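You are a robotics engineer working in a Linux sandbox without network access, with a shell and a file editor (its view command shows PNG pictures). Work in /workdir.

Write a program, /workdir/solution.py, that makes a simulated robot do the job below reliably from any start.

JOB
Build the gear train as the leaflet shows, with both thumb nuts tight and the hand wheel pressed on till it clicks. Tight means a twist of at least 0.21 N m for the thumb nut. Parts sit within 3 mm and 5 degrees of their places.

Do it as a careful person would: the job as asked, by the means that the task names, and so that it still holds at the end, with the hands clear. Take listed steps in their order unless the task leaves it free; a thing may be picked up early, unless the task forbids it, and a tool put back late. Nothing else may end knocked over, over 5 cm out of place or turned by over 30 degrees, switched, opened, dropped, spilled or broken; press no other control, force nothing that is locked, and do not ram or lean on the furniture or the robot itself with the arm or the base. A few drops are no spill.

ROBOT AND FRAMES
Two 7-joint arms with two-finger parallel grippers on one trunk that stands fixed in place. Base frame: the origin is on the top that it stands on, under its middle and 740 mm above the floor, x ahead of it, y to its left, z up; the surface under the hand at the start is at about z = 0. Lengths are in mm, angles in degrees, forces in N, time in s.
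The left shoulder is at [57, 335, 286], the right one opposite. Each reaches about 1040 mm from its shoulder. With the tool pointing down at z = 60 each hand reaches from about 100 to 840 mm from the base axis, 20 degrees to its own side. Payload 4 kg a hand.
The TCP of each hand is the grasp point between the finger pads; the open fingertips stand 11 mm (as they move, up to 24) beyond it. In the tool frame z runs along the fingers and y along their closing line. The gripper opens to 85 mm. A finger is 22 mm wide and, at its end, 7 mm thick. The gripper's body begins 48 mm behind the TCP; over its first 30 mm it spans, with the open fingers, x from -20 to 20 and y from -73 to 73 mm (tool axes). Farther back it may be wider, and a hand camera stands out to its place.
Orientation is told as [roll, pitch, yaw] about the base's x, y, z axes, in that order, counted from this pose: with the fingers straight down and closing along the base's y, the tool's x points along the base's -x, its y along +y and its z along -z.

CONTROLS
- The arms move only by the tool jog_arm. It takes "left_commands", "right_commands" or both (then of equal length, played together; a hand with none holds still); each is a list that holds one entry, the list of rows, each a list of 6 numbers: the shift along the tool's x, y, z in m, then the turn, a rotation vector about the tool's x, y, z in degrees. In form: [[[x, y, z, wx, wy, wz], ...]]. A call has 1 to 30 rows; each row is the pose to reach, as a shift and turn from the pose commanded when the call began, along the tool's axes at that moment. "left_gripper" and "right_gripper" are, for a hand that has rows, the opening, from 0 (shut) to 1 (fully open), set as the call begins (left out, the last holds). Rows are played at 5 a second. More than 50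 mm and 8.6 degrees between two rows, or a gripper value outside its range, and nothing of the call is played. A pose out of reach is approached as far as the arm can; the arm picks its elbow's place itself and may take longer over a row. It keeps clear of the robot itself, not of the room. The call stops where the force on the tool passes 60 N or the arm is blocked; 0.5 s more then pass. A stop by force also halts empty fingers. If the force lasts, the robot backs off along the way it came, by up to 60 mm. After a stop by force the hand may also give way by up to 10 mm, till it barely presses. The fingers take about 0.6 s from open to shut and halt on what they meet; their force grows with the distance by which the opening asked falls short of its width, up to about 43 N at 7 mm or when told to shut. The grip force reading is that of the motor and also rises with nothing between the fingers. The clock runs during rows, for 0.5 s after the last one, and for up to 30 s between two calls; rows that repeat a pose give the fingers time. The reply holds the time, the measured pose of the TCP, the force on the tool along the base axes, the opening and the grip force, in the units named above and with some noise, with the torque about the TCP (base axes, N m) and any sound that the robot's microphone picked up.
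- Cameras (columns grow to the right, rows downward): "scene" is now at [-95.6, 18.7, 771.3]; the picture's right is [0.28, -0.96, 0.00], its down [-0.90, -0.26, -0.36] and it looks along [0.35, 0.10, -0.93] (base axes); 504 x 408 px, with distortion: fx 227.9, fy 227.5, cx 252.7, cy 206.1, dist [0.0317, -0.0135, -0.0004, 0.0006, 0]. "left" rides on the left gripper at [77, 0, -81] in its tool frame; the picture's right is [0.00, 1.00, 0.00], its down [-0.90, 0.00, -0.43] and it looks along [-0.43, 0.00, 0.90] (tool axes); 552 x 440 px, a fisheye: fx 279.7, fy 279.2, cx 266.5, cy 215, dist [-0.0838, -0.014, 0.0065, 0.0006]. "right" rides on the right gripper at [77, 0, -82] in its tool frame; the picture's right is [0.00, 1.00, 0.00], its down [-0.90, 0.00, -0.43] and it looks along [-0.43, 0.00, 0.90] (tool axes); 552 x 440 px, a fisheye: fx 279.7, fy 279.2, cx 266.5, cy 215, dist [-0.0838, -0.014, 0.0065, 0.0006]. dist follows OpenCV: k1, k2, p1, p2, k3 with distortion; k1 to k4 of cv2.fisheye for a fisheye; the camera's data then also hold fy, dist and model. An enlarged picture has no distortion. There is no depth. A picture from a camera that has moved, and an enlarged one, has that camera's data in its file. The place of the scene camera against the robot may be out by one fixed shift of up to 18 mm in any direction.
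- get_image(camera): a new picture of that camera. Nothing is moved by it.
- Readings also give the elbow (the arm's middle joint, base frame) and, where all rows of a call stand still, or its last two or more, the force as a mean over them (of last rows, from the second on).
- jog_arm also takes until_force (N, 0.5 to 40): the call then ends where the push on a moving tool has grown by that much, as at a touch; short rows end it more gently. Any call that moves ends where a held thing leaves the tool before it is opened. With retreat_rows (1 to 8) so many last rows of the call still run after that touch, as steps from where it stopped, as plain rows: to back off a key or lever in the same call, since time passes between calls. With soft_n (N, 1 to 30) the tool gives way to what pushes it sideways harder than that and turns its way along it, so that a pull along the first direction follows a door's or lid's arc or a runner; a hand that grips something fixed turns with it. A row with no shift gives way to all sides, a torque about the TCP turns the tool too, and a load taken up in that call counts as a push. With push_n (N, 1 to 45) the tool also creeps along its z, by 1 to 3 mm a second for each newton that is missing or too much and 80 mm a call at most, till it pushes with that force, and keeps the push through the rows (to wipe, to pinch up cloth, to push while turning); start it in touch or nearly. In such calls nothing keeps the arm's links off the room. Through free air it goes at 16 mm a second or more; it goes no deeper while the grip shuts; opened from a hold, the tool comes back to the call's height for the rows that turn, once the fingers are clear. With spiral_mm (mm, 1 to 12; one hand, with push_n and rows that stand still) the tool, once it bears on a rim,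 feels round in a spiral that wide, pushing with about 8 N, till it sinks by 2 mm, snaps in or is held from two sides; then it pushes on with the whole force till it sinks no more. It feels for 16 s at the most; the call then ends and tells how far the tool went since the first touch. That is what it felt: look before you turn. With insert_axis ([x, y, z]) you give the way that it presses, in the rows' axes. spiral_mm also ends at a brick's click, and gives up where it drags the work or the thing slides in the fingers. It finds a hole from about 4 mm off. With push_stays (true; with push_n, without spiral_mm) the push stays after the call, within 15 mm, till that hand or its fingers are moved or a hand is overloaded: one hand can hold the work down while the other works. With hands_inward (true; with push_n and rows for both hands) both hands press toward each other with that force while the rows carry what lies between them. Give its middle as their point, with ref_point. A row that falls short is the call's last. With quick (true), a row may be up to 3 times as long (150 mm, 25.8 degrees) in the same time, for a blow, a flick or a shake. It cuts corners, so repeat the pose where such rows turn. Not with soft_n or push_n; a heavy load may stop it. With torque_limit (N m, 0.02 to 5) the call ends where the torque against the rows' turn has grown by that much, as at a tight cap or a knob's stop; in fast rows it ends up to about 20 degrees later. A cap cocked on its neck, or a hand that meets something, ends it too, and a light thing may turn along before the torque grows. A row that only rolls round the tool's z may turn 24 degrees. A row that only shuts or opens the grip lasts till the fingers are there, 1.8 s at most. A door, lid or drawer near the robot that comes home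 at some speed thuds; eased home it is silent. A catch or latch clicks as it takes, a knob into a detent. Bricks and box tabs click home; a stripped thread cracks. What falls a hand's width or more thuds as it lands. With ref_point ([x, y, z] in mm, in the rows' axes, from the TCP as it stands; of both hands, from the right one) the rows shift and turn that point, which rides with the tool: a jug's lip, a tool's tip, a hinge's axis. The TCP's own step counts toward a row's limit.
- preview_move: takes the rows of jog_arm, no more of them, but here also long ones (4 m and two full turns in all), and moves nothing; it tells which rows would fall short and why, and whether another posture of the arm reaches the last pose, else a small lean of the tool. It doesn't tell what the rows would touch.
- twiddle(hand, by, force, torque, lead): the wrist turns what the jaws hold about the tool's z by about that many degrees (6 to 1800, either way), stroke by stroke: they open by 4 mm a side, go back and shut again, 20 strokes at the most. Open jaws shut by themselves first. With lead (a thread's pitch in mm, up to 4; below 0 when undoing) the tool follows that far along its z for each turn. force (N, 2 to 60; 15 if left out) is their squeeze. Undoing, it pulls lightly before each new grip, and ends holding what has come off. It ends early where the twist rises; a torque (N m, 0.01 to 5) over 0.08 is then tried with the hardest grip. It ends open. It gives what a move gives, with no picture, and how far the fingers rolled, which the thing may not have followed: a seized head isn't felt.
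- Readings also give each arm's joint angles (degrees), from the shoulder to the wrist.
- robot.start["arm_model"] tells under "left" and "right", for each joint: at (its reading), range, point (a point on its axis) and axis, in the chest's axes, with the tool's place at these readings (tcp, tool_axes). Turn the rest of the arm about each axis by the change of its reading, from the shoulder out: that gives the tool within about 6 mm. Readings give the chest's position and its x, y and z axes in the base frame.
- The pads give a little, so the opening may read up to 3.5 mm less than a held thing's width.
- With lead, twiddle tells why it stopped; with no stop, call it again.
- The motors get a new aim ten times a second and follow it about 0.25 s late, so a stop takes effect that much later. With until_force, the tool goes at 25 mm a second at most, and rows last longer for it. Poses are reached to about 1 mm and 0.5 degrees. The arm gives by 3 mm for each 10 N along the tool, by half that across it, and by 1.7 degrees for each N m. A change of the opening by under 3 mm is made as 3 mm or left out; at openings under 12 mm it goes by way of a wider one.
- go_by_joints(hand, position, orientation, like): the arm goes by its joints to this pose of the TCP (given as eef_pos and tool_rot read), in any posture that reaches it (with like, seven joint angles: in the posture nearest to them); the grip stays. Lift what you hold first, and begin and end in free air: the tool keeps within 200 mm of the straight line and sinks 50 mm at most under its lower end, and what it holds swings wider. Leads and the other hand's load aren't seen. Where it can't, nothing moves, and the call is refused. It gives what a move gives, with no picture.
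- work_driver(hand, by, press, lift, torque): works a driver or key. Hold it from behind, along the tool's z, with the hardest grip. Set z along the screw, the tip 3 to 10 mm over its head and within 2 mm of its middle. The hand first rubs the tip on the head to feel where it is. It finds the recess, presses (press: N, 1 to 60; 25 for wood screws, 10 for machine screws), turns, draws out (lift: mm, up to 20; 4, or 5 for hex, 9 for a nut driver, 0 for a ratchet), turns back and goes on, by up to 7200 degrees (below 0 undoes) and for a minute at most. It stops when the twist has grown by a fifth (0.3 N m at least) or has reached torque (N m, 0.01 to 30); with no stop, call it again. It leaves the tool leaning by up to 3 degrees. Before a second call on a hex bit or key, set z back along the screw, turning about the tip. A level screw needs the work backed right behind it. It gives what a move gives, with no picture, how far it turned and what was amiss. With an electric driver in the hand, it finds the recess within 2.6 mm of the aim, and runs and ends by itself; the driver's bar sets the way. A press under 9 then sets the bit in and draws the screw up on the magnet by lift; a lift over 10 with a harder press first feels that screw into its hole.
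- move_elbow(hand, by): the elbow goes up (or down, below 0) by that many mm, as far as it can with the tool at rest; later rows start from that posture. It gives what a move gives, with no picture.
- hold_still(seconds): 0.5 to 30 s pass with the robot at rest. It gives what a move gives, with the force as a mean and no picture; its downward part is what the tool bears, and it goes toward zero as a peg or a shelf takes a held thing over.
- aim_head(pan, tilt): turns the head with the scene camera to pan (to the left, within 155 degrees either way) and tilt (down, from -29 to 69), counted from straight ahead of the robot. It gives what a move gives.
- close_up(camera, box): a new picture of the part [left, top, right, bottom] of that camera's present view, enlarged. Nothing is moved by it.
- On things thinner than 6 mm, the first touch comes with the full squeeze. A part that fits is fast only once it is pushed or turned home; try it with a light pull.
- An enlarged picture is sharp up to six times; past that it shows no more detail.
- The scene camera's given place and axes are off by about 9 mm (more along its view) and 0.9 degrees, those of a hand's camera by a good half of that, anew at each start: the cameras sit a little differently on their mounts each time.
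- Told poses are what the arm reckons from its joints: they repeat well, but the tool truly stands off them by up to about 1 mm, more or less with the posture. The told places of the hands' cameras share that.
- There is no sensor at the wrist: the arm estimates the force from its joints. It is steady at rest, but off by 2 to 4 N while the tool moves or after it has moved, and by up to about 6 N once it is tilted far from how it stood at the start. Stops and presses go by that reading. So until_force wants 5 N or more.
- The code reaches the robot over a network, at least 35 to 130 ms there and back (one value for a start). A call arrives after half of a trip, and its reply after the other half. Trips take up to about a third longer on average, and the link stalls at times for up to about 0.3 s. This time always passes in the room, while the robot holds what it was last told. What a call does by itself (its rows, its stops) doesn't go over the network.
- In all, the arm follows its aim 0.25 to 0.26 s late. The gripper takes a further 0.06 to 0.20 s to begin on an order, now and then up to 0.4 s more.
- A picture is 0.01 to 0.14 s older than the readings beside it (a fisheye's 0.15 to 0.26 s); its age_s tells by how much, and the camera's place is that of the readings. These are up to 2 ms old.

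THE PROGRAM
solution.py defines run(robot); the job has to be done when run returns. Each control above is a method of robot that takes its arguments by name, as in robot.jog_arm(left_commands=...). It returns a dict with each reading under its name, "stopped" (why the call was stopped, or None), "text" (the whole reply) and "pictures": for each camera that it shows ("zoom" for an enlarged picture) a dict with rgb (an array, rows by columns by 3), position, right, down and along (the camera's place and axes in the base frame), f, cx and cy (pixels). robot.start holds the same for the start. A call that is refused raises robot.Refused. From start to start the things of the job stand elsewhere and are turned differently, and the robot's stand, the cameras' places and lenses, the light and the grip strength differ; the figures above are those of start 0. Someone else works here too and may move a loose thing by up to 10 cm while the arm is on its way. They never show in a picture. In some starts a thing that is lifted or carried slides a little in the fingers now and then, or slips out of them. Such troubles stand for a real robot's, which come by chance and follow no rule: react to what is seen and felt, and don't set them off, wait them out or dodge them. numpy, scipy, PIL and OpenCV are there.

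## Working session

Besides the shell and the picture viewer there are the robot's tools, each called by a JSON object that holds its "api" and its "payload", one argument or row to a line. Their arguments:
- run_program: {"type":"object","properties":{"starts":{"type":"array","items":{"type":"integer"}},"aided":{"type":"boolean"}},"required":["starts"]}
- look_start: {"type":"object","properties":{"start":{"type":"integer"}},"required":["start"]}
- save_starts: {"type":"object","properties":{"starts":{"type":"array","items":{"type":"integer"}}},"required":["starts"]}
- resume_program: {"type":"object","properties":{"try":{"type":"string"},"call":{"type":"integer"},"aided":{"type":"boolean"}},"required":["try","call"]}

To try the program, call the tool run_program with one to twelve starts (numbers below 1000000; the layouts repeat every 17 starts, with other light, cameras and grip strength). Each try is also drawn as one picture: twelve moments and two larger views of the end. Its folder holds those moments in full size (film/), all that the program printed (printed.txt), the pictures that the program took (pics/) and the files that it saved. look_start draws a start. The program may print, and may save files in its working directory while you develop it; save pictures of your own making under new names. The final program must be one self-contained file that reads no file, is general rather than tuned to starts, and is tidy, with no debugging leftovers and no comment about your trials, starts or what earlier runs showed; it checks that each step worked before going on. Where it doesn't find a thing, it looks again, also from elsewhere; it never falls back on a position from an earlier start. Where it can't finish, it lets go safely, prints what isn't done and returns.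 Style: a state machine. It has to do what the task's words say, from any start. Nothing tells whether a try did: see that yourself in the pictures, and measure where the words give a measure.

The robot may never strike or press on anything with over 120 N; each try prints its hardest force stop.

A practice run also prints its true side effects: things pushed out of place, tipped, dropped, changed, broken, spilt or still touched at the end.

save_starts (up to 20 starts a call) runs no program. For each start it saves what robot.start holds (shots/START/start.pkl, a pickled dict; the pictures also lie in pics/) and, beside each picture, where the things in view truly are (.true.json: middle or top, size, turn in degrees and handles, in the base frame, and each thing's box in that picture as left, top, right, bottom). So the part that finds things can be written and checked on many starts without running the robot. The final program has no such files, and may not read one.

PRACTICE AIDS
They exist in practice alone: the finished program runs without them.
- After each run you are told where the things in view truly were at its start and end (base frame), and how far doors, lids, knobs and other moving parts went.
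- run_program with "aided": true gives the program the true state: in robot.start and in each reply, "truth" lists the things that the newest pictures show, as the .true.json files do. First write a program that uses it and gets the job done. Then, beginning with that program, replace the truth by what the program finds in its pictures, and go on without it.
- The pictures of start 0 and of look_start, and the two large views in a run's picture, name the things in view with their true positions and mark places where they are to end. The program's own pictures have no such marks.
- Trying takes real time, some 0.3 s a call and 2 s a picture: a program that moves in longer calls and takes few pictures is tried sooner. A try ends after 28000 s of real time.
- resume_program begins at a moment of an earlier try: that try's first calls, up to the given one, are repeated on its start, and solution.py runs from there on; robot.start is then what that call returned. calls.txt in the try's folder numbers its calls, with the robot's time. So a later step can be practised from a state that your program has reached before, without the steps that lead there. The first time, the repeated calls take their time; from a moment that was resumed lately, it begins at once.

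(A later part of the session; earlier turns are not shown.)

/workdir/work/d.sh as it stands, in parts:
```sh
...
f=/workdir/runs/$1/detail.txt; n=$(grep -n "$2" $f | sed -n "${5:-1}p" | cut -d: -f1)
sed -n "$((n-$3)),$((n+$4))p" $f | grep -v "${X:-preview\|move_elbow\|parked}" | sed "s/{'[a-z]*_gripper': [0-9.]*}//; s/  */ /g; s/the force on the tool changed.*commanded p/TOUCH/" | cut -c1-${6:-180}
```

{"api": "run_program", "payload": {
  "starts": [264,265,266,267,268,269,270,271,272,273],
  "aided": true
}}

```text
start 264: the program ran to its end; ended at 931 s after 666 calls; force stops 0; side effects: none; picture: runs/041_start264/film.png
truly, at the start (base frame, mm): red gear middle [158.0, 223.0, 20.0], turned -38.0 degrees; yellow gear middle [384.0, 184.0, 20.0], turned 23.0 degrees; green gear middle [477.0, 246.0, 15.0], turned 128.0 degrees; short spacer middle [289.0, 264.0, 5.0], turned 56.0 degrees; blue pinion middle [179.0, 160.0, 32.0], turned 38.0 degrees; long pillar middle [272.0, -106.0, 21.0], turned -38.0 degrees; long pillar middle [185.0, -149.0, 21.0], turned 96.0 degrees; bearing bridge middle [290.0, -7.0, 19.0], turned -135.0 degrees; thumb nut middle [148.0, -239.0, 8.0], turned -17.0 degrees; thumb nut middle [-3.0, -268.0, 8.0], turned -29.0 degrees; hand wheel middle [64.0, 62.0, 11.0], turned -118.0 degrees; leaflet middle [436.0, -129.0, 133.0], turned -133.0 degrees; cordless heat gun power switch middle [623.0, -385.0, 195.0], turned to -12.0 degrees (shut -12.0, open 12.0)
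truly, at the end (base frame, mm): red gear middle [268.0, 91.0, 32.0], turned -129.0 degrees; yellow gear middle [243.0, 66.0, 32.0], turned -72.0 degrees; green gear middle [217.0, 40.0, 37.0], turned 24.0 degrees; short spacer middle [217.0, 40.0, 17.0], turned 23.0 degrees; blue pinion middle [192.0, 15.0, 44.0], turned 140.0 degrees; long pillar middle [299.0, 122.0, 31.0], turned -114.0 degrees; long pillar middle [235.0, -201.0, 22.0], turned -118.0 degrees; bearing bridge middle [290.0, -7.0, 19.0], turned -135.0 degrees; thumb nut middle [148.0, -239.0, 8.0], turned -17.0 degrees; thumb nut middle [-3.0, -268.0, 8.0], turned -29.0 degrees; hand wheel middle [64.0, 62.0, 11.0], turned -118.0 degrees; filament spool middle [212.0, -806.0, 33.0], turned 45.0 degrees; build plate middle [404.0, -658.0, 20.0], turned 45.0 degrees
truly, parts that move: cordless heat gun power switch turns from -12 (shut) to 12 (open) degrees: -12 at the start, -12 to -12 on the way, -12 at the end
DROP red gear at [-56. -19. 136.]
red gear: it is not on its pin
E DROP yellow gear at [-110.    8.  144.]
E SLIDE yellow gear align [ 1.  -2.  -0.2] 1
E M E R blue pinion: no clear way for the right arm
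E DROP long pillar at [127.  45. 137.]
S E long pillar: no arm can take the long pillar
long pillar: no arm can take the long pillar
long pillar: no arm can take the long pillar
long pillar: no arm can take the long pillar
long pillar: no arm can take the long pillar
long pillar: no arm can take the long pillar
long pillar: no arm can take the long pillar
long pillar: no arm can take the long pillar
long pillar: no arm can take the long pillar
FAILED long pillar
Not done: long pillar, bearing bridge, thumb nut, thumb nut, hand wheel
calls 514 elbow 381.9 cpu 53

start 265: the program ran to its end; ended at 1205 s after 823 calls; force stops 0; side effects: none; picture: runs/041_start265/film.png
truly, at the start (base frame, mm): red gear middle [502.0, 298.0, 20.0], turned 93.0 degrees; yellow gear middle [233.0, 219.0, 20.0], turned -130.0 degrees; green gear middle [238.0, 407.0, 15.0], turned -33.0 degrees; short spacer middle [498.0, 159.0, 5.0], turned 54.0 degrees; blue pinion middle [136.0, 41.0, 32.0], turned 164.0 degrees; long pillar middle [437.0, 53.0, 21.0], turned -146.0 degrees; long pillar middle [18.0, -114.0, 21.0], turned 17.0 degrees; bearing bridge middle [361.0, 64.0, 19.0], turned -135.0 degrees; thumb nut middle [254.0, -81.0, 8.0], turned -105.0 degrees; thumb nut middle [87.0, -27.0, 8.0], turned 71.0 degrees; hand wheel middle [199.0, -107.0, 11.0], turned 41.0 degrees; leaflet middle [501.0, -77.0, 133.0], turned -135.0 degrees
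truly, at the end (base frame, mm): red gear middle [339.0, 162.0, 32.0], turned 168.0 degrees; yellow gear middle [313.0, 137.0, 32.0], turned -165.0 degrees; green gear middle [288.0, 111.0, 37.0], turned -73.0 degrees; short spacer middle [288.0, 111.0, 17.0], turned 55.0 degrees; blue pinion middle [262.0, 85.0, 44.0], turned 116.0 degrees; long pillar middle [370.0, 193.0, 31.0], turned 139.0 degrees; long pillar middle [231.0, 54.0, 31.0], turned 19.0 degrees; bearing bridge middle [301.0, 124.0, 56.0], turned -135.0 degrees; thumb nut middle [370.0, 193.0, 74.0], turned -102.0 degrees; thumb nut middle [231.0, 54.0, 74.0], turned 114.0 degrees; hand wheel middle [262.0, 85.0, 77.0], turned -28.0 degrees; filament spool middle [283.0, -735.0, 33.0], turned 45.0 degrees
truly, parts that move: cordless heat gun power switch turns from -12 (shut) to 12 (open) degrees: -12 at the start, -12 to -12 on the way, -12 at the end
SLIDE red gear carry [  3.2 -90.2  98.8] 121
red gear: the left arm was stopped in row 10 (left hand): the held thing left the tool
red gear: it is not on its pin
E M E R E E DROP blue pinion at [ 54.  -0. 164.]
blue pinion: it is not on its pin
E M E R E long pillar: the left arm was stopped in row 13 (left hand): the held thing left the tool
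E DROP hand wheel at [120.  33. 127.]
E calls 672 elbow 423.1 cpu 33

start 266: the program ran to its end; ended at 1283 s after 897 calls; force stops 0; side effects: none; picture: runs/041_start266/film.png
truly, at the start (base frame, mm): red gear middle [122.0, 182.0, 20.0], turned 4.0 degrees; yellow gear middle [198.0, 262.0, 20.0], turned -30.0 degrees; green gear middle [313.0, 367.0, 15.0], turned -124.0 degrees; short spacer middle [400.0, 30.0, 5.0], turned 129.0 degrees; blue pinion middle [43.0, -180.0, 32.0], turned -162.0 degrees; long pillar middle [258.0, 217.0, 21.0], turned -69.0 degrees; long pillar middle [184.0, -25.0, 27.0], turned -92.0 degrees; bearing bridge middle [361.0, 64.0, 19.0], turned -135.0 degrees; thumb nut middle [365.0, -15.0, 8.0], turned -70.0 degrees; thumb nut middle [263.0, -201.0, 8.0], turned 24.0 degrees; hand wheel middle [98.0, 98.0, 11.0], turned -178.0 degrees; leaflet middle [514.0, -68.0, 133.0], turned -134.0 degrees
truly, at the end (base frame, mm): red gear middle [339.0, 162.0, 32.0], turned -24.0 degrees; yellow gear middle [313.0, 136.0, 32.0], turned -66.0 degrees; green gear middle [288.0, 111.0, 37.0], turned -165.0 degrees; short spacer middle [288.0, 111.0, 17.0], turned 11.0 degrees; blue pinion middle [262.0, 85.0, 44.0], turned 125.0 degrees; long pillar middle [370.0, 193.0, 31.0], turned -108.0 degrees; long pillar middle [231.0, 55.0, 31.0], turned -64.0 degrees; bearing bridge middle [301.0, 123.0, 56.0], turned -135.0 degrees; thumb nut middle [370.0, 193.0, 74.0], turned -144.0 degrees; thumb nut middle [231.0, 54.0, 74.0], turned -113.0 degrees; hand wheel middle [9.0, 66.0, 15.0], turned 159.0 degrees; filament spool middle [283.0, -735.0, 33.0], turned 45.0 degrees
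truly, parts that move: cordless heat gun power switch turns from -12 (shut) to 12 (open) degrees: -12 at the start, -12 to -12 on the way, -12 at the end
DROP yellow gear at [-20. -37. 144.]
yellow gear: it is not on its pin
E M E R E DROP short spacer at [ 10.  59. 124.]
E Rt E DROP green gear at [ 19.   0. 144.]
DROP blue pinion at [ 88.  11. 164.]
blue pinion: it is not on its pin
E M E R E DROP thumb nut at [110.  15. 124.]
thumb nut: it is not on its pin
E Rt DROP hand wheel at [ 66. -14. 127.]
hand wheel: it is not on its pin
E hand wheel: no arm can take the hand wheel
hand wheel: no arm can take the hand wheel
hand wheel: no arm can take the hand wheel
hand wheel: no arm can take the hand wheel
hand wheel: no arm can take the hand wheel
hand wheel: no arm can take the hand wheel
hand wheel: no arm can take the hand wheel
hand wheel: no arm can take the hand wheel
FAILED hand wheel
calls 738 elbow 406.9 cpu 46

start 267: the program ran to its end; ended at 1088 s after 729 calls; force stops 0; side effects: none; picture: runs/041_start267/film.png
truly, at the start (base frame, mm): red gear middle [421.0, 345.0, 20.0], turned -49.0 degrees; yellow gear middle [459.0, 427.0, 20.0], turned -180.0 degrees; green gear middle [258.0, 262.0, 15.0], turned 114.0 degrees; short spacer middle [423.0, 266.0, 5.0], turned 136.0 degrees; blue pinion middle [187.0, 177.0, 32.0], turned -10.0 degrees; long pillar middle [102.0, 121.0, 21.0], turned 4.0 degrees; long pillar middle [366.0, -14.0, 21.0], turned -68.0 degrees; bearing bridge middle [361.0, 64.0, 19.0], turned -135.0 degrees; thumb nut middle [432.0, 49.0, 8.0], turned 48.0 degrees; thumb nut middle [283.0, -65.0, 8.0], turned -13.0 degrees; hand wheel middle [113.0, -3.0, 11.0], turned -171.0 degrees; leaflet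 middle [501.0, -77.0, 133.0], turned -135.0 degrees
truly, at the end (base frame, mm): red gear middle [339.0, 162.0, 32.0], turned -13.0 degrees; yellow gear middle [314.0, 136.0, 32.0], turned 91.0 degrees; green gear middle [288.0, 111.0, 37.0], turned 96.0 degrees; short spacer middle [288.0, 111.0, 17.0], turned 78.0 degrees; blue pinion middle [263.0, 85.0, 44.0], turned 34.0 degrees; long pillar middle [231.0, 55.0, 31.0], turned 67.0 degrees; long pillar middle [370.0, 193.0, 31.0], turned -144.0 degrees; bearing bridge middle [301.0, 124.0, 56.0], turned -135.0 degrees; thumb nut middle [370.0, 193.0, 74.0], turned -42.0 degrees; thumb nut middle [231.0, 54.0, 74.0], turned -60.0 degrees; hand wheel middle [263.0, 85.0, 77.0], turned 60.0 degrees; filament spool middle [283.0, -735.0, 33.0], turned 45.0 degrees
truly, parts that move: cordless heat gun power switch turns from -12 (shut) to 12 (open) degrees: -12 at the start, -12 to -12 on the way, -12 at the end
S DROP red gear at [-54.  -0. 135.]
DROP yellow gear at [-121.    2.  143.]
E DROP blue pinion at [ 54.   0. 164.]
blue pinion: it is not on its pin
E M E R E DROP long pillar at [ 98.  -0. 137.]
DROP hand wheel at [ 92. -10. 127.]
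hand wheel: it is not on its pin
E R E R E calls 595 elbow 374.0 cpu 30

start 268: the program ran to its end; ended at 830 s after 523 calls; force stops 0; side effects: none; picture: runs/041_start268/film.png
truly, at the start (base frame, mm): red gear middle [413.0, 397.0, 20.0], turned -112.0 degrees; yellow gear middle [524.0, 175.0, 20.0], turned -134.0 degrees; green gear middle [425.0, 261.0, 15.0], turned 136.0 degrees; short spacer middle [497.0, 238.0, 5.0], turned -7.0 degrees; blue pinion middle [107.0, -203.0, 32.0], turned -163.0 degrees; long pillar middle [267.0, -60.0, 21.0], turned 31.0 degrees; long pillar middle [144.0, -152.0, 21.0], turned -119.0 degrees; bearing bridge middle [361.0, 64.0, 19.0], turned -135.0 degrees; thumb nut middle [226.0, -97.0, 8.0], turned -119.0 degrees; thumb nut middle [123.0, 34.0, 8.0], turned -50.0 degrees; hand wheel middle [196.0, 163.0, 11.0], turned -32.0 degrees; leaflet middle [417.0, -105.0, 133.0], turned -137.0 degrees; cordless heat gun power switch middle [694.0, -314.0, 195.0], turned to -12.0 degrees (shut -12.0, open 12.0)
truly, at the end (base frame, mm): red gear middle [339.0, 162.0, 32.0], turned -80.0 degrees; yellow gear middle [313.0, 137.0, 32.0], turned -67.0 degrees; green gear middle [288.0, 111.0, 37.0], turned -163.0 degrees; short spacer middle [288.0, 111.0, 17.0], turned 53.0 degrees; blue pinion middle [262.0, 86.0, 44.0], turned 120.0 degrees; long pillar middle [370.0, 193.0, 31.0], turned 162.0 degrees; long pillar middle [231.0, 54.0, 31.0], turned -179.0 degrees; bearing bridge middle [301.0, 124.0, 56.0], turned -135.0 degrees; thumb nut middle [370.0, 193.0, 74.0], turned 137.0 degrees; thumb nut middle [231.0, 54.0, 74.0], turned -65.0 degrees; hand wheel middle [262.0,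 86.0, 77.0], turned 0.0 degrees; filament spool middle [283.0, -735.0, 33.0], turned 45.0 degrees
truly, parts that move: cordless heat gun power switch turns from -12 (shut) to 12 (open) degrees: -12 at the start, -12 to -12 on the way, -12 at the end
SLIDE blue pinion carry [-0.   2.3 -0.3] 0
SLIDE thumb nut carry [-1.  -1.7  0.6] 1
S DROP hand wheel at [ 55.  -1. 127.]
hand wheel: it is not on its pin
E Rt R E calls 432 elbow 516.0 cpu 18

start 269: the program ran to its end; ended at 1098 s after 700 calls; force stops 0; side effects: none; picture: runs/041_start269/film.png
truly, at the start (base frame, mm): red gear middle [148.0, 284.0, 20.0], turned 40.0 degrees; yellow gear middle [565.0, 216.0, 20.0], turned 8.0 degrees; green gear middle [451.0, 285.0, 15.0], turned -26.0 degrees; short spacer middle [467.0, 170.0, 5.0], turned -113.0 degrees; blue pinion middle [77.0, 104.0, 32.0], turned -127.0 degrees; long pillar middle [205.0, 167.0, 21.0], turned -168.0 degrees; long pillar middle [105.0, -154.0, 21.0], turned -116.0 degrees; bearing bridge middle [361.0, 64.0, 19.0], turned -135.0 degrees; thumb nut middle [126.0, 176.0, 8.0], turned -88.0 degrees; thumb nut middle [268.0, 229.0, 8.0], turned 89.0 degrees; hand wheel middle [269.0, -77.0, 11.0], turned 170.0 degrees; leaflet middle [494.0, -91.0, 133.0], turned -134.0 degrees
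truly, at the end (base frame, mm): red gear middle [339.0, 162.0, 32.0], turned -5.0 degrees; yellow gear middle [357.0, 60.0, 22.0], turned 58.0 degrees; green gear middle [288.0, 111.0, 37.0], turned 156.0 degrees; short spacer middle [288.0, 111.0, 17.0], turned -113.0 degrees; blue pinion middle [262.0, 85.0, 44.0], turned -161.0 degrees; long pillar middle [370.0, 193.0, 31.0], turned 160.0 degrees; long pillar middle [231.0, 54.0, 31.0], turned -165.0 degrees; bearing bridge middle [300.0, 124.0, 56.0], turned -135.0 degrees; thumb nut middle [231.0, 54.0, 74.0], turned -118.0 degrees; thumb nut middle [370.0, 193.0, 74.0], turned 59.0 degrees; hand wheel middle [262.0, 85.0, 77.0], turned 169.0 degrees; filament spool middle [283.0, -735.0, 33.0], turned 45.0 degrees
truly, parts that move: cordless heat gun power switch turns from -12 (shut) to 12 (open) degrees: -12 at the start, -12 to -12 on the way, -12 at the end
DROP yellow gear at [-34.   8. 144.]
yellow gear: it is not on its pin
E Rt yellow gear: the fingers met something on the way down
E DROP green gear at [-96.  18. 144.]
E R E DROP long pillar at [117.   7. 137.]
long pillar: it is not on its pin
E SLIDE bearing bridge seat [-1.2  0.3 -1.6] 9
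calls 572 elbow 379.0 cpu 28

start 270: the program ran to its end; ended at 1229 s after 808 calls; force stops 0; side effects: none; picture: runs/041_start270/film.png
truly, at the start (base frame, mm): red gear middle [486.0, 225.0, 20.0], turned -88.0 degrees; yellow gear middle [237.0, 183.0, 20.0], turned 30.0 degrees; green gear middle [599.0, 300.0, 15.0], turned -91.0 degrees; short spacer middle [296.0, 254.0, 5.0], turned -107.0 degrees; blue pinion middle [66.0, -150.0, 32.0], turned -94.0 degrees; long pillar middle [270.0, -132.0, 21.0], turned -97.0 degrees; long pillar middle [181.0, 141.0, 21.0], turned -37.0 degrees; bearing bridge middle [361.0, 64.0, 19.0], turned -135.0 degrees; thumb nut middle [250.0, -74.0, 8.0], turned 78.0 degrees; thumb nut middle [113.0, 32.0, 8.0], turned 52.0 degrees; hand wheel middle [372.0, -14.0, 11.0], turned -2.0 degrees; leaflet middle [501.0, -77.0, 133.0], turned -135.0 degrees; cordless heat gun middle [675.0, -355.0, 99.0], turned -115.0 degrees
truly, at the end (base frame, mm): red gear middle [339.0, 162.0, 32.0], turned -26.0 degrees; yellow gear middle [313.0, 136.0, 32.0], turned 7.0 degrees; green gear middle [288.0, 111.0, 37.0], turned 154.0 degrees; short spacer middle [288.0, 111.0, 17.0], turned -136.0 degrees; blue pinion middle [263.0, 85.0, 44.0], turned -83.0 degrees; long pillar middle [231.0, 55.0, 31.0], turned 172.0 degrees; long pillar middle [370.0, 193.0, 31.0], turned -68.0 degrees; bearing bridge middle [301.0, 123.0, 56.0], turned -135.0 degrees; thumb nut middle [370.0, 193.0, 74.0], turned 79.0 degrees; thumb nut middle [231.0, 54.0, 74.0], turned 43.0 degrees; hand wheel middle [263.0, 85.0, 77.0], turned -76.0 degrees; filament spool middle [283.0, -735.0, 33.0], turned 45.0 degrees
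truly, parts that move: cordless heat gun power switch turns from -12 (shut) to 12 (open) degrees: -12 at the start, -12 to -12 on the way, -12 at the end; rotary tool power switch turns from -12 (shut) to 12 (open) degrees: -12 at the start, -12 to -12 on the way, -12 at the end
DROP yellow gear at [-14. -17. 144.]
yellow gear: it is not on its pin
E M E R E S DROP green gear at [-44.  41. 144.]
E R E DROP blue pinion at [105.  17. 164.]
E M E R E DROP thumb nut at [ 67.  63. 124.]
E calls 658 elbow 367.1 cpu 35

start 271: the program ran to its end; ended at 983 s after 694 calls; force stops 0; side effects: none; picture: runs/041_start271/film.png
truly, at the start (base frame, mm): red gear middle [636.0, 251.0, 20.0], turned -102.0 degrees; yellow gear middle [438.0, 333.0, 20.0], turned -88.0 degrees; green gear middle [499.0, 444.0, 15.0], turned 156.0 degrees; short spacer middle [290.0, 376.0, 5.0], turned 7.0 degrees; blue pinion middle [84.0, 133.0, 32.0], turned -97.0 degrees; long pillar middle [481.0, 156.0, 21.0], turned -33.0 degrees; long pillar middle [187.0, -160.0, 21.0], turned 135.0 degrees; bearing bridge middle [361.0, 134.0, 19.0], turned -135.0 degrees; thumb nut middle [177.0, 253.0, 8.0], turned 148.0 degrees; thumb nut middle [235.0, -35.0, 8.0], turned 49.0 degrees; hand wheel middle [56.0, -108.0, 11.0], turned 80.0 degrees; leaflet middle [485.0, -27.0, 133.0], turned -136.0 degrees; cordless heat gun power switch middle [694.0, -243.0, 195.0], turned to -12.0 degrees (shut -12.0, open 12.0)
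truly, at the end (base frame, mm): red gear middle [339.0, 233.0, 32.0], turned -1.0 degrees; yellow gear middle [314.0, 207.0, 32.0], turned -38.0 degrees; green gear middle [288.0, 182.0, 37.0], turned -111.0 degrees; short spacer middle [288.0, 181.0, 17.0], turned 54.0 degrees; blue pinion middle [262.0, 156.0, 44.0], turned -131.0 degrees; long pillar middle [370.0, 264.0, 31.0], turned -114.0 degrees; long pillar middle [231.0, 125.0, 31.0], turned 143.0 degrees; bearing bridge middle [300.0, 194.0, 56.0], turned -135.0 degrees; thumb nut middle [370.0, 264.0, 74.0], turned 117.0 degrees; thumb nut middle [231.0, 125.0, 74.0], turned 37.0 degrees; hand wheel middle [262.0, 156.0, 77.0], turned -130.0 degrees; filament spool middle [283.0, -665.0, 33.0], turned 45.0 degrees
truly, parts that move: cordless heat gun power switch turns from -12 (shut) to 12 (open) degrees: -12 at the start, -12 to -12 on the way, -12 at the end
SLIDE red gear carry [ 7.1 48.7 96.6] 142
red gear: the left arm was stopped in row 12 (left hand): the held thing left the tool
red gear: it is not on its pin
E S E Rt E DROP green gear at [-117.   25.  144.]
E DROP long pillar at [112.  14. 137.]
long pillar: it is not on its pin
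E M E R E SLIDE thumb nut seat [-0.8 -0.3 -2.3] 0
calls 568 elbow 378.9 cpu 30

start 272: the program ran to its end; ended at 2189 s after 1569 calls; force stops 0; side effects: none; picture: runs/041_start272/film.png
truly, at the start (base frame, mm): red gear middle [150.0, 290.0, 20.0], turned -40.0 degrees; yellow gear middle [336.0, 273.0, 20.0], turned 40.0 degrees; green gear middle [461.0, 193.0, 15.0], turned 94.0 degrees; short spacer middle [235.0, 225.0, 5.0], turned -158.0 degrees; blue pinion middle [39.0, 121.0, 32.0], turned 21.0 degrees; long pillar middle [133.0, 128.0, 21.0], turned 23.0 degrees; long pillar middle [148.0, -214.0, 21.0], turned 141.0 degrees; bearing bridge middle [290.0, 64.0, 19.0], turned -135.0 degrees; thumb nut middle [170.0, -124.0, 8.0], turned -27.0 degrees; thumb nut middle [14.0, -239.0, 8.0], turned -17.0 degrees; hand wheel middle [216.0, -77.0, 11.0], turned -32.0 degrees; leaflet middle [492.0, -13.0, 133.0], turned -136.0 degrees; cordless heat gun power switch middle [623.0, -314.0, 195.0], turned to -12.0 degrees (shut -12.0, open 12.0)
truly, at the end (base frame, mm): red gear middle [268.0, 162.0, 32.0], turned -81.0 degrees; yellow gear middle [240.0, 49.0, 20.0], turned -67.0 degrees; green gear middle [217.0, 111.0, 37.0], turned 42.0 degrees; short spacer middle [217.0, 111.0, 17.0], turned 112.0 degrees; blue pinion middle [192.0, 86.0, 44.0], turned -38.0 degrees; long pillar middle [299.0, 193.0, 31.0], turned -68.0 degrees; long pillar middle [161.0, 55.0, 31.0], turned 144.0 degrees; bearing bridge middle [230.0, 124.0, 56.0], turned -135.0 degrees; thumb nut middle [161.0, 54.0, 74.0], turned 94.0 degrees; thumb nut middle [299.0, 193.0, 74.0], turned -124.0 degrees; hand wheel middle [139.0, 12.0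, 19.0], turned -146.0 degrees; filament spool middle [212.0, -735.0, 33.0], turned 45.0 degrees; build plate middle [404.0, -588.0, 20.0], turned 45.0 degrees
truly, parts that move: cordless heat gun power switch turns from -12 (shut) to 12 (open) degrees: -12 at the start, -12 to -12 on the way, -12 at the end; rotary tool power switch turns from -12 (shut) to 12 (open) degrees: -12 at the start, -12 to -12 on the way, -12 at the end
DROP yellow gear at [-18.   0. 144.]
yellow gear: it is not on its pin
E yellow gear: the fingers closed to 27.7 mm
E yellow gear: the fingers closed to 27.4 mm
E yellow gear: the fingers closed to 28.1 mm
E yellow gear: the fingers closed to 27.7 mm
E yellow gear: the fingers closed to 28.1 mm
E yellow gear: the fingers closed to 28.1 mm
FAILED yellow gear
E DROP green gear at [-125.   70.  144.]
E SLIDE long pillar carry [-0.3 -0.4 -3.1] 0
DROP long pillar at [113.  14. 137.]
long pillar: it is not on its pin
E M E R SLIDE long pillar carry [ 0.7  0.2 -2.5] 70
SLIDE long pillar carry [-0.3 -0.3 -2.6] 2
E SLIDE long pillar carry [ 73.8 -52.2 103.9] 79
long pillar: the right arm was stopped in row 6 (right hand): the held thing left the tool
E M E M E R E bearing bridge: the fingers met something on the way down
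E bearing bridge: the fingers met something on the way down
E bearing bridge: the fingers met something on the way down
E bearing bridge: the fingers met something on the way down
E bearing bridge: the fingers met something on the way down
E DROP thumb nut at [-86.   8. 124.]
thumb nut: it is not on its pin
E E E R DROP thumb nut at [-81.  66. 126.]
E R E R R E DROP hand wheel at [ 77.  30. 127.]
hand wheel: it is not on its pin
E hand wheel: no arm can take the hand wheel
hand wheel: no arm can take the hand wheel
hand wheel: no arm can take the hand wheel
hand wheel: no arm can take the hand wheel
hand wheel: no arm can take the hand wheel
hand wheel: no arm can take the hand wheel
hand wheel: no arm can take the hand wheel
hand wheel: no arm can take the hand wheel
FAILED hand wheel
calls 1273 elbow 396.9 cpu 81

start 273: the program ran to its end; ended at 1465 s after 1007 calls; force stops 0; side effects: none; picture: runs/041_start273/film.png
truly, at the start (base frame, mm): red gear middle [496.0, 290.0, 20.0], turned -148.0 degrees; yellow gear middle [187.0, 225.0, 20.0], turned 69.0 degrees; green gear middle [424.0, 358.0, 15.0], turned 123.0 degrees; short spacer middle [582.0, 302.0, 5.0], turned 52.0 degrees; blue pinion middle [376.0, -7.0, 32.0], turned -30.0 degrees; long pillar middle [167.0, -178.0, 21.0], turned 56.0 degrees; long pillar middle [135.0, 141.0, 21.0], turned -15.0 degrees; bearing bridge middle [361.0, 64.0, 19.0], turned -135.0 degrees; thumb nut middle [217.0, -140.0, 8.0], turned 106.0 degrees; thumb nut middle [42.0, 65.0, 8.0], turned -146.0 degrees; hand wheel middle [262.0, -93.0, 11.0], turned -70.0 degrees; leaflet middle [504.0, -63.0, 133.0], turned -135.0 degrees; cordless heat gun power switch middle [694.0, -314.0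, 195.0], turned to -12.0 degrees (shut -12.0, open 12.0); cordless heat gun middle [675.0, -355.0, 99.0], turned -115.0 degrees
truly, at the end (base frame, mm): red gear middle [339.0, 162.0, 32.0], turned -107.0 degrees; yellow gear middle [314.0, 136.0, 32.0], turned 60.0 degrees; green gear middle [288.0, 111.0, 37.0], turned 155.0 degrees; short spacer middle [288.0, 111.0, 17.0], turned 99.0 degrees; blue pinion middle [263.0, 85.0, 44.0], turned 167.0 degrees; long pillar middle [231.0, 55.0, 31.0], turned -38.0 degrees; long pillar middle [370.0, 193.0, 31.0], turned -109.0 degrees; bearing bridge middle [300.0, 124.0, 56.0], turned -135.0 degrees; thumb nut middle [231.0, 54.0, 74.0], turned 161.0 degrees; thumb nut middle [370.0, 193.0, 74.0], turned -171.0 degrees; hand wheel middle [263.0, 85.0, 77.0], turned 94.0 degrees; filament spool middle [283.0, -735.0, 33.0], turned 45.0 degrees
truly, parts that move: cordless heat gun power switch turns from -12 (shut) to 12 (open) degrees: -12 at the start, -12 to -12 on the way, -12 at the end
DROP yellow gear at [-19.  -0. 144.]
DROP blue pinion at [ 49.  53. 164.]
E Mt E R E SLIDE long pillar carry [-36.1 -31.6  97.5] 0
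long pillar: the right arm was stopped in row 6 (right hand): the held thing left the tool
E DROP long pillar at [115.  10. 137.]
long pillar: it is not on its pin
E DROP thumb nut at [112.  13. 124.]
thumb nut: it is not on its pin
E R R S E R M E R thumb nut: no clear way for the right arm
SLIDE thumb nut set_down [-132.4   48.  -124.2] 69
thumb nut: it did not reach the table
thumb nut: the right arm was stopped in row 4 (left hand): the arm was blocked (arm near the other arm)
E DROP hand wheel at [ 88.  34. 127.]
S E M E R E calls 812 elbow 446.8 cpu 46
```

```bash
cd /workdir; cd work; n=$(grep -n "^DROP" ../runs/041_start269/detail.txt | head -1 | cut -d: -f1); tail -n +$n ../runs/041_start269/detail.txt | grep -v "preview\|move_elbow\|parked" | sed "s/{'[a-z]*_gripper': [0-9.]*}//; s/  */ /g; s/the force on the tool changed.*commanded p/TOUCH/" | grep -v "part \(red\|green\|short\|blue\|long\|thumb\|hand\|bearing\)" | sed -n 1,135p | cut -c1-175
```

```text
DROP
RECOVER yellow gear cpu 8
INSPECT yellow gear cpu 8
 pic 28 left
SETBACK it is not on its pin
RECOVER yellow gear cpu 9
TAKE_STOCK yellow gear cpu 9
 126 241.1 l [361.1 492.8 243.3 64.7 -0.1] w85.2/0 F[-0.2 -0.2 -0.5] | [504.0, 82.0, 24.0] rel [-309.9 304.8 219.8] tilt 21 z [-8.0, 55.0]
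 127 244.3 l [124.6 694.4 319.3 79.6 0.3] w85.2/0 F[ 0.7 0. -0.3] | [504.0, 82.0, 24.0] rel [-535.4 482.7 294.2] tilt 21 z [-8.0, 55.0]
 pic 29 scene
 pic 30 scene
 pic 31 scene
 pic 32 scene
 pic 33 scene
 pic 34 scene
 part yellow gear [506.6 82.3 0. ] yaw 0 tilt -0 q 0.97 | err [ 2.6 0.3 -4. ] tilt 21
FIND yellow gear cpu 10
EXAMINE yellow gear cpu 10
 136 252.4 l [447. 528. 223.8 -19.6 0. ] w85.2/0 F[ 0.1 -0.8 0.2] | [504.0, 82.0, 24.0] rel [203.3 400. 201.9] tilt 21 z [-8.0, 55.0]
 137 256.2 l [ 523.8 113. 126.8 -119. -0.1] w85.2/0 F[ 0.6 0.6 -0.6] | [504.0, 82.0, 24.0] rel [ 36.9 2.3 102.7] tilt 21 z [-8.0, 55.0]
 pic 35 left
 140 260.9 l [475.8 99.1 127.6 -28.7 -0.1] w85.2/0 F[0.6 1. 0.1] | [504.0, 82.0, 24.0] rel [ 33.1 1.5 103.5] tilt 21 z [-8.0, 55.0]
 pic 36 left
 143 265.4 l [490.2 96.6 128.2 60.7 -0. ] w85.2/0 F[-1.4 1. -0.6] | [504.0, 82.0, 24.0] rel [ -6. 19. 104.2] tilt 21 z [-8.0, 55.0]
 pic 37 left
 part yellow gear [505. 80.3 0. ] yaw -0 tilt 0 q 0.94 checked | err [ 1. -1.7 -4. ] tilt 21
FIND yellow gear cpu 11
CHOOSE_GRASP yellow gear cpu 11
 146 271.5 l [492.8 410. 320.4 80. 0.2] w85.2/0 F[-0.2 -0.3 0.1] | [504.0, 82.0, 24.0] rel [-322.1 68. 295.3] tilt 21 z [-8.0, 55.0]
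 147 275.5 l [123.2 693.2 319.3 80. -0.2] w85.2/0 F[0.8 0.8 0.3] | [504.0, 82.0, 24.0] rel [-534.8 480.1 298.8] tilt 21 z [-8.0, 55.0]
 plan right [505. 80.3 0. ] [495.1 0. 22. 15. 16. 0. 0. ] 45 None
APPROACH yellow gear cpu 11
 151 284.2 r [ 571.5 -353.6 319. 55.3 -0.1] w31.6/0 F[ 0.1 -1. 0.6] | [504.0, 82.0, 24.0] rel [ 320.2 -303.5 294.4] tilt 21 z [-8.0, 55.0]
 152 288.7 r [505.2 80.3 129.3 134.9 0.1] w31.6/0 F[ 1.5 0.4 -0.2] | [504.0, 82.0, 24.0] rel [ 1.9 0.5 105.3] tilt 21 z [-8.0, 55.0]
 pic 38 right
 155 291.1 r [506.2 80.3 122.6 134.9 0.1] w31.6/0 F[ 1.1 0.4 -0.2] | [504.0, 82.0, 24.0] rel [ 2.6 -0.2 98.6] tilt 21 z [-8.0, 55.0]
 156 294.2 r [506.5 80.5 76.1 134.9 0.1] w31.6/0 F[-0.3 -0.5 0.2] {'until_force': 9.0} | [504.0, 82.0, 24.0] rel [ 2.7 -0.6 52.1] tilt 21 z [-8.0, 55.0]
 pic 39 right
 159 296.8 r [507. 80.5 128. 134.9 0.1] w31.6/0 F[ 1.5 -0.3 -0.4] | [504.0, 82.0, 24.0] rel [ 3. -1.1 104. ] tilt 21 z [-8.0, 55.0]
 part yellow gear [506.9 80.3 0. ] yaw -0 tilt -0 q 0.93 checked | err [ 2.9 -1.7 -4. ] tilt 21
FIND yellow gear cpu 11
CHOOSE_GRASP yellow gear cpu 11
 plan right [506.9 80.3 0. ] [465.1 0. 22. 15. 7. 0. 0. ] 45 None
APPROACH yellow gear cpu 12
 160 298.6 r [506.5 80.6 128. 105.2 -0.1] w22.4/0 F[0.8 0.5 0.9] | [504.0, 82.0, 24.0] rel [ 2.2 -2.2 104. ] tilt 21 z [-8.0, 55.0]
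 pic 40 right
 163 300.9 r [505.3 80.7 122.7 105.3 -0.1] w22.4/0 F[-0.3 0.1 0.3] | [504.0, 82.0, 24.0] rel [ 1.8 -1.1 98.7] tilt 21 z [-8.0, 55.0]
 164 304.1 r [505.1 80.5 76. 105.3 -0.1] w22.4/0 F[ 0.2 -0.4 0.8] {'until_force': 9.0} | [504.0, 82.0, 24.0] rel [ 1.8 -0.8 52. ] tilt 21 z [-8.0, 55.0]
 pic 41 right
 part yellow gear [505.6 81.4 0. ] yaw 0 tilt -0 q 0.94 checked | err [ 1.6 -0.6 -4. ] tilt 21
GRASP yellow gear cpu 12
 167 306.4 r [506.1 81.1 76.5 104.7 0.1] w22.4/0 F[-0.1 -0.7 -0.7] | [504.0, 82.0, 24.0] rel [ 1.3 -1.5 52.5] tilt 21 z [-8.0, 55.0]
 168 307.4 r [506.1 81.3 76.5 105.2 -0.1] w22.4/0 F[-0.5 -1.2 0.2] | [504.0, 82.0, 24.0] rel [ 1.3 -2. 52.5] tilt 21 z [-8.0, 55.0]
 169 309.3 r [505.9 82.7 64.8 105.3 0.1] w22.4/0 F[0.2 0.2 1.8] {'until_force': 9.0} row 6 (right hand): TOUCH | [505.0, 83.0, 24.0] rel [ 0.5 -1. 40.8] tilt 20 z [-8.0, 55.0]
SETBACK the fingers met something on the way down
RECOVER yellow gear cpu 12
 170 310.4 r [505.3 82. 128.4 105.3 0.2] w22.4/0 F[ 0.5 0.2 -0.8] | [506.0, 85.0, 23.0] rel [ 2.3 1.8 105.4] tilt 19 z [-6.0, 53.0]
TAKE_STOCK yellow gear cpu 12
 171 315.2 r [505.6 82. 273.1 -35.6 -0.1] w84.8/0 F[ 0.7 -0.3 0.8] | [506.0, 85.0, 23.0] rel [ -1. -2.2 250.1] tilt 19 z [-6.0, 53.0]
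 172 319.8 r [ 574.6 -320.6 322.3 -80. 0.2] w84.8/0 F[ 0.6 -0.2 1.2] | [506.0, 85.0, 23.0] rel [-412.4 -1.3 297.9] tilt 19 z [-6.0, 53.0]
 173 324.5 r [ 123.6 -693.9 321.7 -80. 0.2] w84.8/0 F[0.4 1. 0.6] | [506.0, 85.0, 23.0] rel [-701.7 -512.9 294.5] tilt 19 z [-6.0, 53.0]
 pic 42 scene
 pic 43 scene
 pic 44 scene
 pic 45 scene
 pic 46 scene
 pic 47 scene
 part yellow gear [507.1 85.3 -0. ] yaw 0 tilt -0 q 0.96 | err [ 1.1 0.3 -3. ] tilt 19
FIND yellow gear cpu 13
EXAMINE yellow gear cpu 13
 181 331.2 l [444.8 527.7 223.4 -19.3 -0.2] w85.2/0 F[ 0. -0.5 -0.4] | [506.0, 85.0, 23.0] rel [204.8 397.6 199.7] tilt 19 z [-6.0, 53.0]
 182 335.1 l [ 523.2 116.4 128.7 -118.7 0.3] w85.2/0 F[-0.8 1.2 -0.6] | [506.0, 85.0, 23.0] rel [ 35.2 0.2 105.9] tilt 19 z [-6.0, 53.0]
 pic 48 left
 185 339.8 l [476.1 102.2 127.7 -28.7 0. ] w85.2/0 F[ 1.3 -0.5 -1.1] | [506.0, 85.0, 23.0] rel [ 34.5 0.7 104.7] tilt 19 z [-6.0, 53.0]
 pic 49 left
 188 344.5 l [490.6 100.2 127.9 61.5 0.2] w85.2/0 F[-1.3 0.4 0. ] | [506.0, 85.0, 23.0] rel [ -6.4 21.2 104.8] tilt 19 z [-6.0, 53.0]
 pic 50 left
 part yellow gear [506.5 81.7 -0. ] yaw -0 tilt -0 q 0.93 checked | err [ 0.5 -3.3 -3. ] tilt 19
FIND yellow gear cpu 14
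CHOOSE_GRASP yellow gear cpu 14
 191 350.9 l [491.6 411.9 320.7 80.1 0.1] w85.2/0 F[-0.8 -1.1 0.1] | [506.0, 85.0, 23.0] rel [-320.1 70.4 297.1] tilt 19 z [-6.0, 53.0]
 192 354.8 l [124.6 693.5 318.2 80. -0. ] w85.2/0 F[-0.2 0.6 -0.5] | [506.0, 85.0, 23.0] rel [-533. 480.2 296.9] tilt 19 z [-6.0, 53.0]
 plan right [506.5 81.7 -0. ] [495.1 0. 22. 15. 16. 0. 0. ] 45 None
APPROACH yellow gear cpu 14
 196 362.7 r [ 576. -321. 322.5 61.2 0.1] w31.2/0 F[-0.4 -0.3 0.2] | [506.0, 85.0, 23.0] rel [ 321.5 -255.9 301. ] tilt 19 z [-6.0, 53.0]
 197 367.3 r [506.6 81. 127.9 135.2 -0.2] w31.2/0 F[0.3 0.9 0. ] | [506.0, 85.0, 23.0] rel [ 3.6 2.2 104.9] tilt 19 z [-6.0, 53.0]
 pic 51 right
 200 369.6 r [507.9 82.9 123. 135.2 -0.2] w31.2/0 F[ 0.8 -0.5 0.6] | [506.0, 85.0, 23.0] rel [ 3.2 -0. 100. ] tilt 19 z [-6.0, 53.0]
 201 373.0 r [507.6 83. 76.1 135.2 -0.2] w31.2/0 F[ 0.6 -0.5 0.3] {'until_force': 9.0} | [506.0, 85.0, 23.0] rel [ 2.7 0.2 53.1] tilt 19 z [-6.0, 53.0]
 pic 52 right
 part yellow gear [508.2 82. 0. ] yaw -0 tilt 0 q 0.93 checked | err [ 2.2 -3. -3. ] tilt 19
GRASP yellow gear cpu 15
 204 375.3 r [508.1 82.1 76.1 134.7 0.2] w31.2/0 F[-0.1 -0.7 0.6] | [506.0, 85.0, 23.0] rel [ 3.4 0.7 53.1] tilt 19 z [-6.0, 53.0]
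 205 376.2 r [508.2 82.1 76.3 134.7 0.2] w31.2/0 F[-0.2 -0.7 0.5] | [506.0, 85.0, 23.0] rel [ 3.4 0.7 53.3] tilt 19 z [-6.0, 53.0]
 206 377.2 r [508.2 82. 76.4 135.2 0.2] w31.2/0 F[ 1.1 -0.7 0.3] | [506.0, 85.0, 23.0] rel [ 3.5 0.1 53.4] tilt 19 z [-6.0, 53.0]
 207 379.6 r [508.3 82.3 48.1 135.2 0.2] w31.6/0 F[ 0.5 -0.2 4.3] {'until_force': 9.0} | [505.0, 84.0, 23.0] rel [ 3.5 -1.4 25.1] tilt 18 z [-7.0, 53.0]
 208 381.4 r [508.3 81.6 46.5 135.2 0.1] w14.0/43 F[-0.6 0.4 0.7] | [501.0, 89.0, 21.0] rel [10.3 -0.1 25.5] tilt 0 z [1.0, 41.0]
 209 383.1 r [507.9 82. 144.6 135.2 0.1] w14.0/43 F[ 0.2 0.4 -0.8] | [501.0, 89.0, 120.0] rel [ 9.8 0.2 24.6] tilt 0 z [99.0, 140.0]
CARRY yellow gear cpu 15
 210 386.6 r [313. 136. 143.8 45.1 0.1] w14.0/43 F[ 0.5 -0.8 0.2] | [320.0, 143.0, 119.0] rel [ 9.9 -0.1 24.8] tilt 0 z [99.0, 139.0]
ALIGN yellow gear cpu 15
 211 387.6 r [313.6 136. 116.8 45.1 -0. ] w14.0/42 F[2.1 0.3 0.2] | [320.0, 143.0, 92.0] rel [ 9.5 -0.4 24.8] tilt 0 z [72.0, 112.0]
SEAT yellow gear cpu 15
 212 389.2 r [314. 136. 108. 45.1 -0. ] w14.0/43 F[1. 0.2 0.5] {'until_force': 9.0} row 5 (right hand): TOUCH | [321.0, 143.0, 83.0] rel [ 9.9 0.1 25. ] tilt 1 z [62.0, 103.0]
 213 398.5 r [319.4 139.9 97.5 44.7 1.8] w14.0/43 F[ 0.3 -0.4 1.5] {'push_n': 10.0, 'spiral_mm': 3} stopped in row 5 (right hand): it sank and bears again, or is hel ['the rig
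 214 399.7 r [320.1 140.8 97.6 44.7 1.9] w14.0/42 F[ 1.5 0. -0.3] {'until_force': 9.0} row 3 (right hand): TOUCH | [327.0, 148.0, 73.0] rel [ 9.1 -0.1 24.9] tilt 0 z [53.0, 93
 215 416.9 r [317.4 139. 96.6 48.6 3.2] w14.0/42 F[8.3 5.1 6.2] {'push_n': 10.0, 'spiral_mm': 5} ['the right tool went since the first touch: [-2.8, -1.9, -0.8]'] | [324.0, 14
 216 418.0 r [317.5 139.2 96.6 48.7 3.1] w14.0/43 F[1.2 0. 1.2] {'until_force': 9.0} row 3 (right hand): TOUCH | [324.0, 147.0, 73.0] rel [ 8.9 -0.1 24.1] tilt 0 z [53.0, 93.0
 217 435.2 r [322.1 141.3 96.5 50.5 3. ] w14.0/43 F[-7.3 -1. 8.8] {'push_n': 10.0, 'spiral_mm': 8} ['the right tool went since the first touch: [4.5, 2.0, -0.1]'] | [328.0, 15
LEAVE yellow gear cpu 15
 218 437.4 r [322. 141.1 96.5 50.5 3. ] w28.8/0 F[-0.4 0.1 -0.8] | [328.0, 150.0, 73.0] rel [ 9.4 -0.8 24. ] tilt 0 z [53.0, 93.0]
 219 438.4 r [326.9 139.1 123.8 50.5 3.1] w28.8/0 F[ 1.1 -1.1 1.6] | [328.0, 150.0, 73.0] rel [ 6.3 -6.4 51.2] tilt 0 z [53.0, 93.0]
INSPECT yellow gear cpu 15
 pic 53 right
FIND short spacer cpu 15
CHOOSE_GRASP short spacer cpu 15
 plan right [467.1 170. -0. ] [405.1 0. 1.8 15. 16. 0. 0. ] 45 None
APPROACH short spacer cpu 15
 222 441.5 r [467.3 169.5 128.1 44.8 -0. ] w31.6/0 F[ 1.5 -0.5 0.7] | [467.0, 170.0, 5.0] rel [ 0.1 -0.4 123.1] tilt 0 z [0.0, 10.0]
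 pic 54 right
 225 443.9 r [466.5 169.3 122.9 44.9 0. ] w31.6/0 F[-0.2 -0.3 0.6] | [467.0, 170.0, 5.0] rel [ 0.8 -0.1 117.9] tilt 0 z [0.0, 10.0]
 226 447.2 r [466.9 169.2 72. 44.9 0. ] w31.6/0 F[0.2 0. 1.5] {'until_force': 9.0} | [467.0, 170.0, 5.0] rel [ 0.6 -0.5 67. ] tilt 0 z [0.0, 10.0]
 pic 55 right
GRASP short spacer cpu 15
 229 449.5 r [466.2 169.3 72.7 45.2 -0.1] w31.6/0 F[1.1 0.3 0.4] | [467.0, 170.0, 5.0] rel [ 1.2 -0.2 67.7] tilt 0 z [0.0, 10.0]
 230 452.8 r [465.7 169.1 25. 45.2 -0.2] w31.6/0 F[1.1 0. 0.7] {'until_force': 9.0} | [467.0, 170.0, 5.0] rel [ 1.6 0.2 20. ] tilt 0 z [0.0, 10.0]
 231 454.4 r [465.8 169.1 25.2 45.2 -0.2] w14.0/43 F[0.9 0.1 1. ] | [467.0, 170.0, 5.0] rel [ 1.6 0.1 20.2] tilt 0 z [0.0, 10.0]
 232 456.2 r [466.1 169.6 123. 45.2 -0.5] w14.0/42 F[ 0.4 -0.3 -0.3] | [466.0, 170.0, 103.0] rel [ 0.4 -0.3 20. ] tilt 0 z [98.0, 108.0]
CARRY short spacer cpu 16
 233 458.4 r [287.3 109.8 123. 45.1 -0.1] w14.0/43 F[ 0.1 -0.4 0.2] | [288.0, 111.0, 103.0] rel [ 1.4 -0.4 20. ] tilt 0 z [98.0, 108.0]
ALIGN short spacer cpu 16
 234 459.4 r [288. 110.9 94.8 45.1 -0.1] w14.0/43 F[ 0.7 -0.1 -0.1] | [289.0, 112.0, 75.0] rel [ 1.5 -0.1 19.8] tilt 0 z [70.0, 80.0]
 235 460.4 r [288.1 110.4 95.3 45.1 -0.1] w14.0/43 F[0.4 0.9 0.5] | [289.0, 111.0, 75.0] rel [ 1.1 0.2 20.3] tilt 0 z [70.0, 80.0]
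SEAT short spacer cpu 16
 236 461.9 r [287.4 110.3 86.5 45.1 -0.2] w14.0/42 F[ 0.1 -0.4 1. ] {'until_force': 9.0} row 5 (right hand): TOUCH | [288.0, 111.0, 66.0] rel [ 1. -0.1 20.5] tilt 0 z [61.0, 7
```

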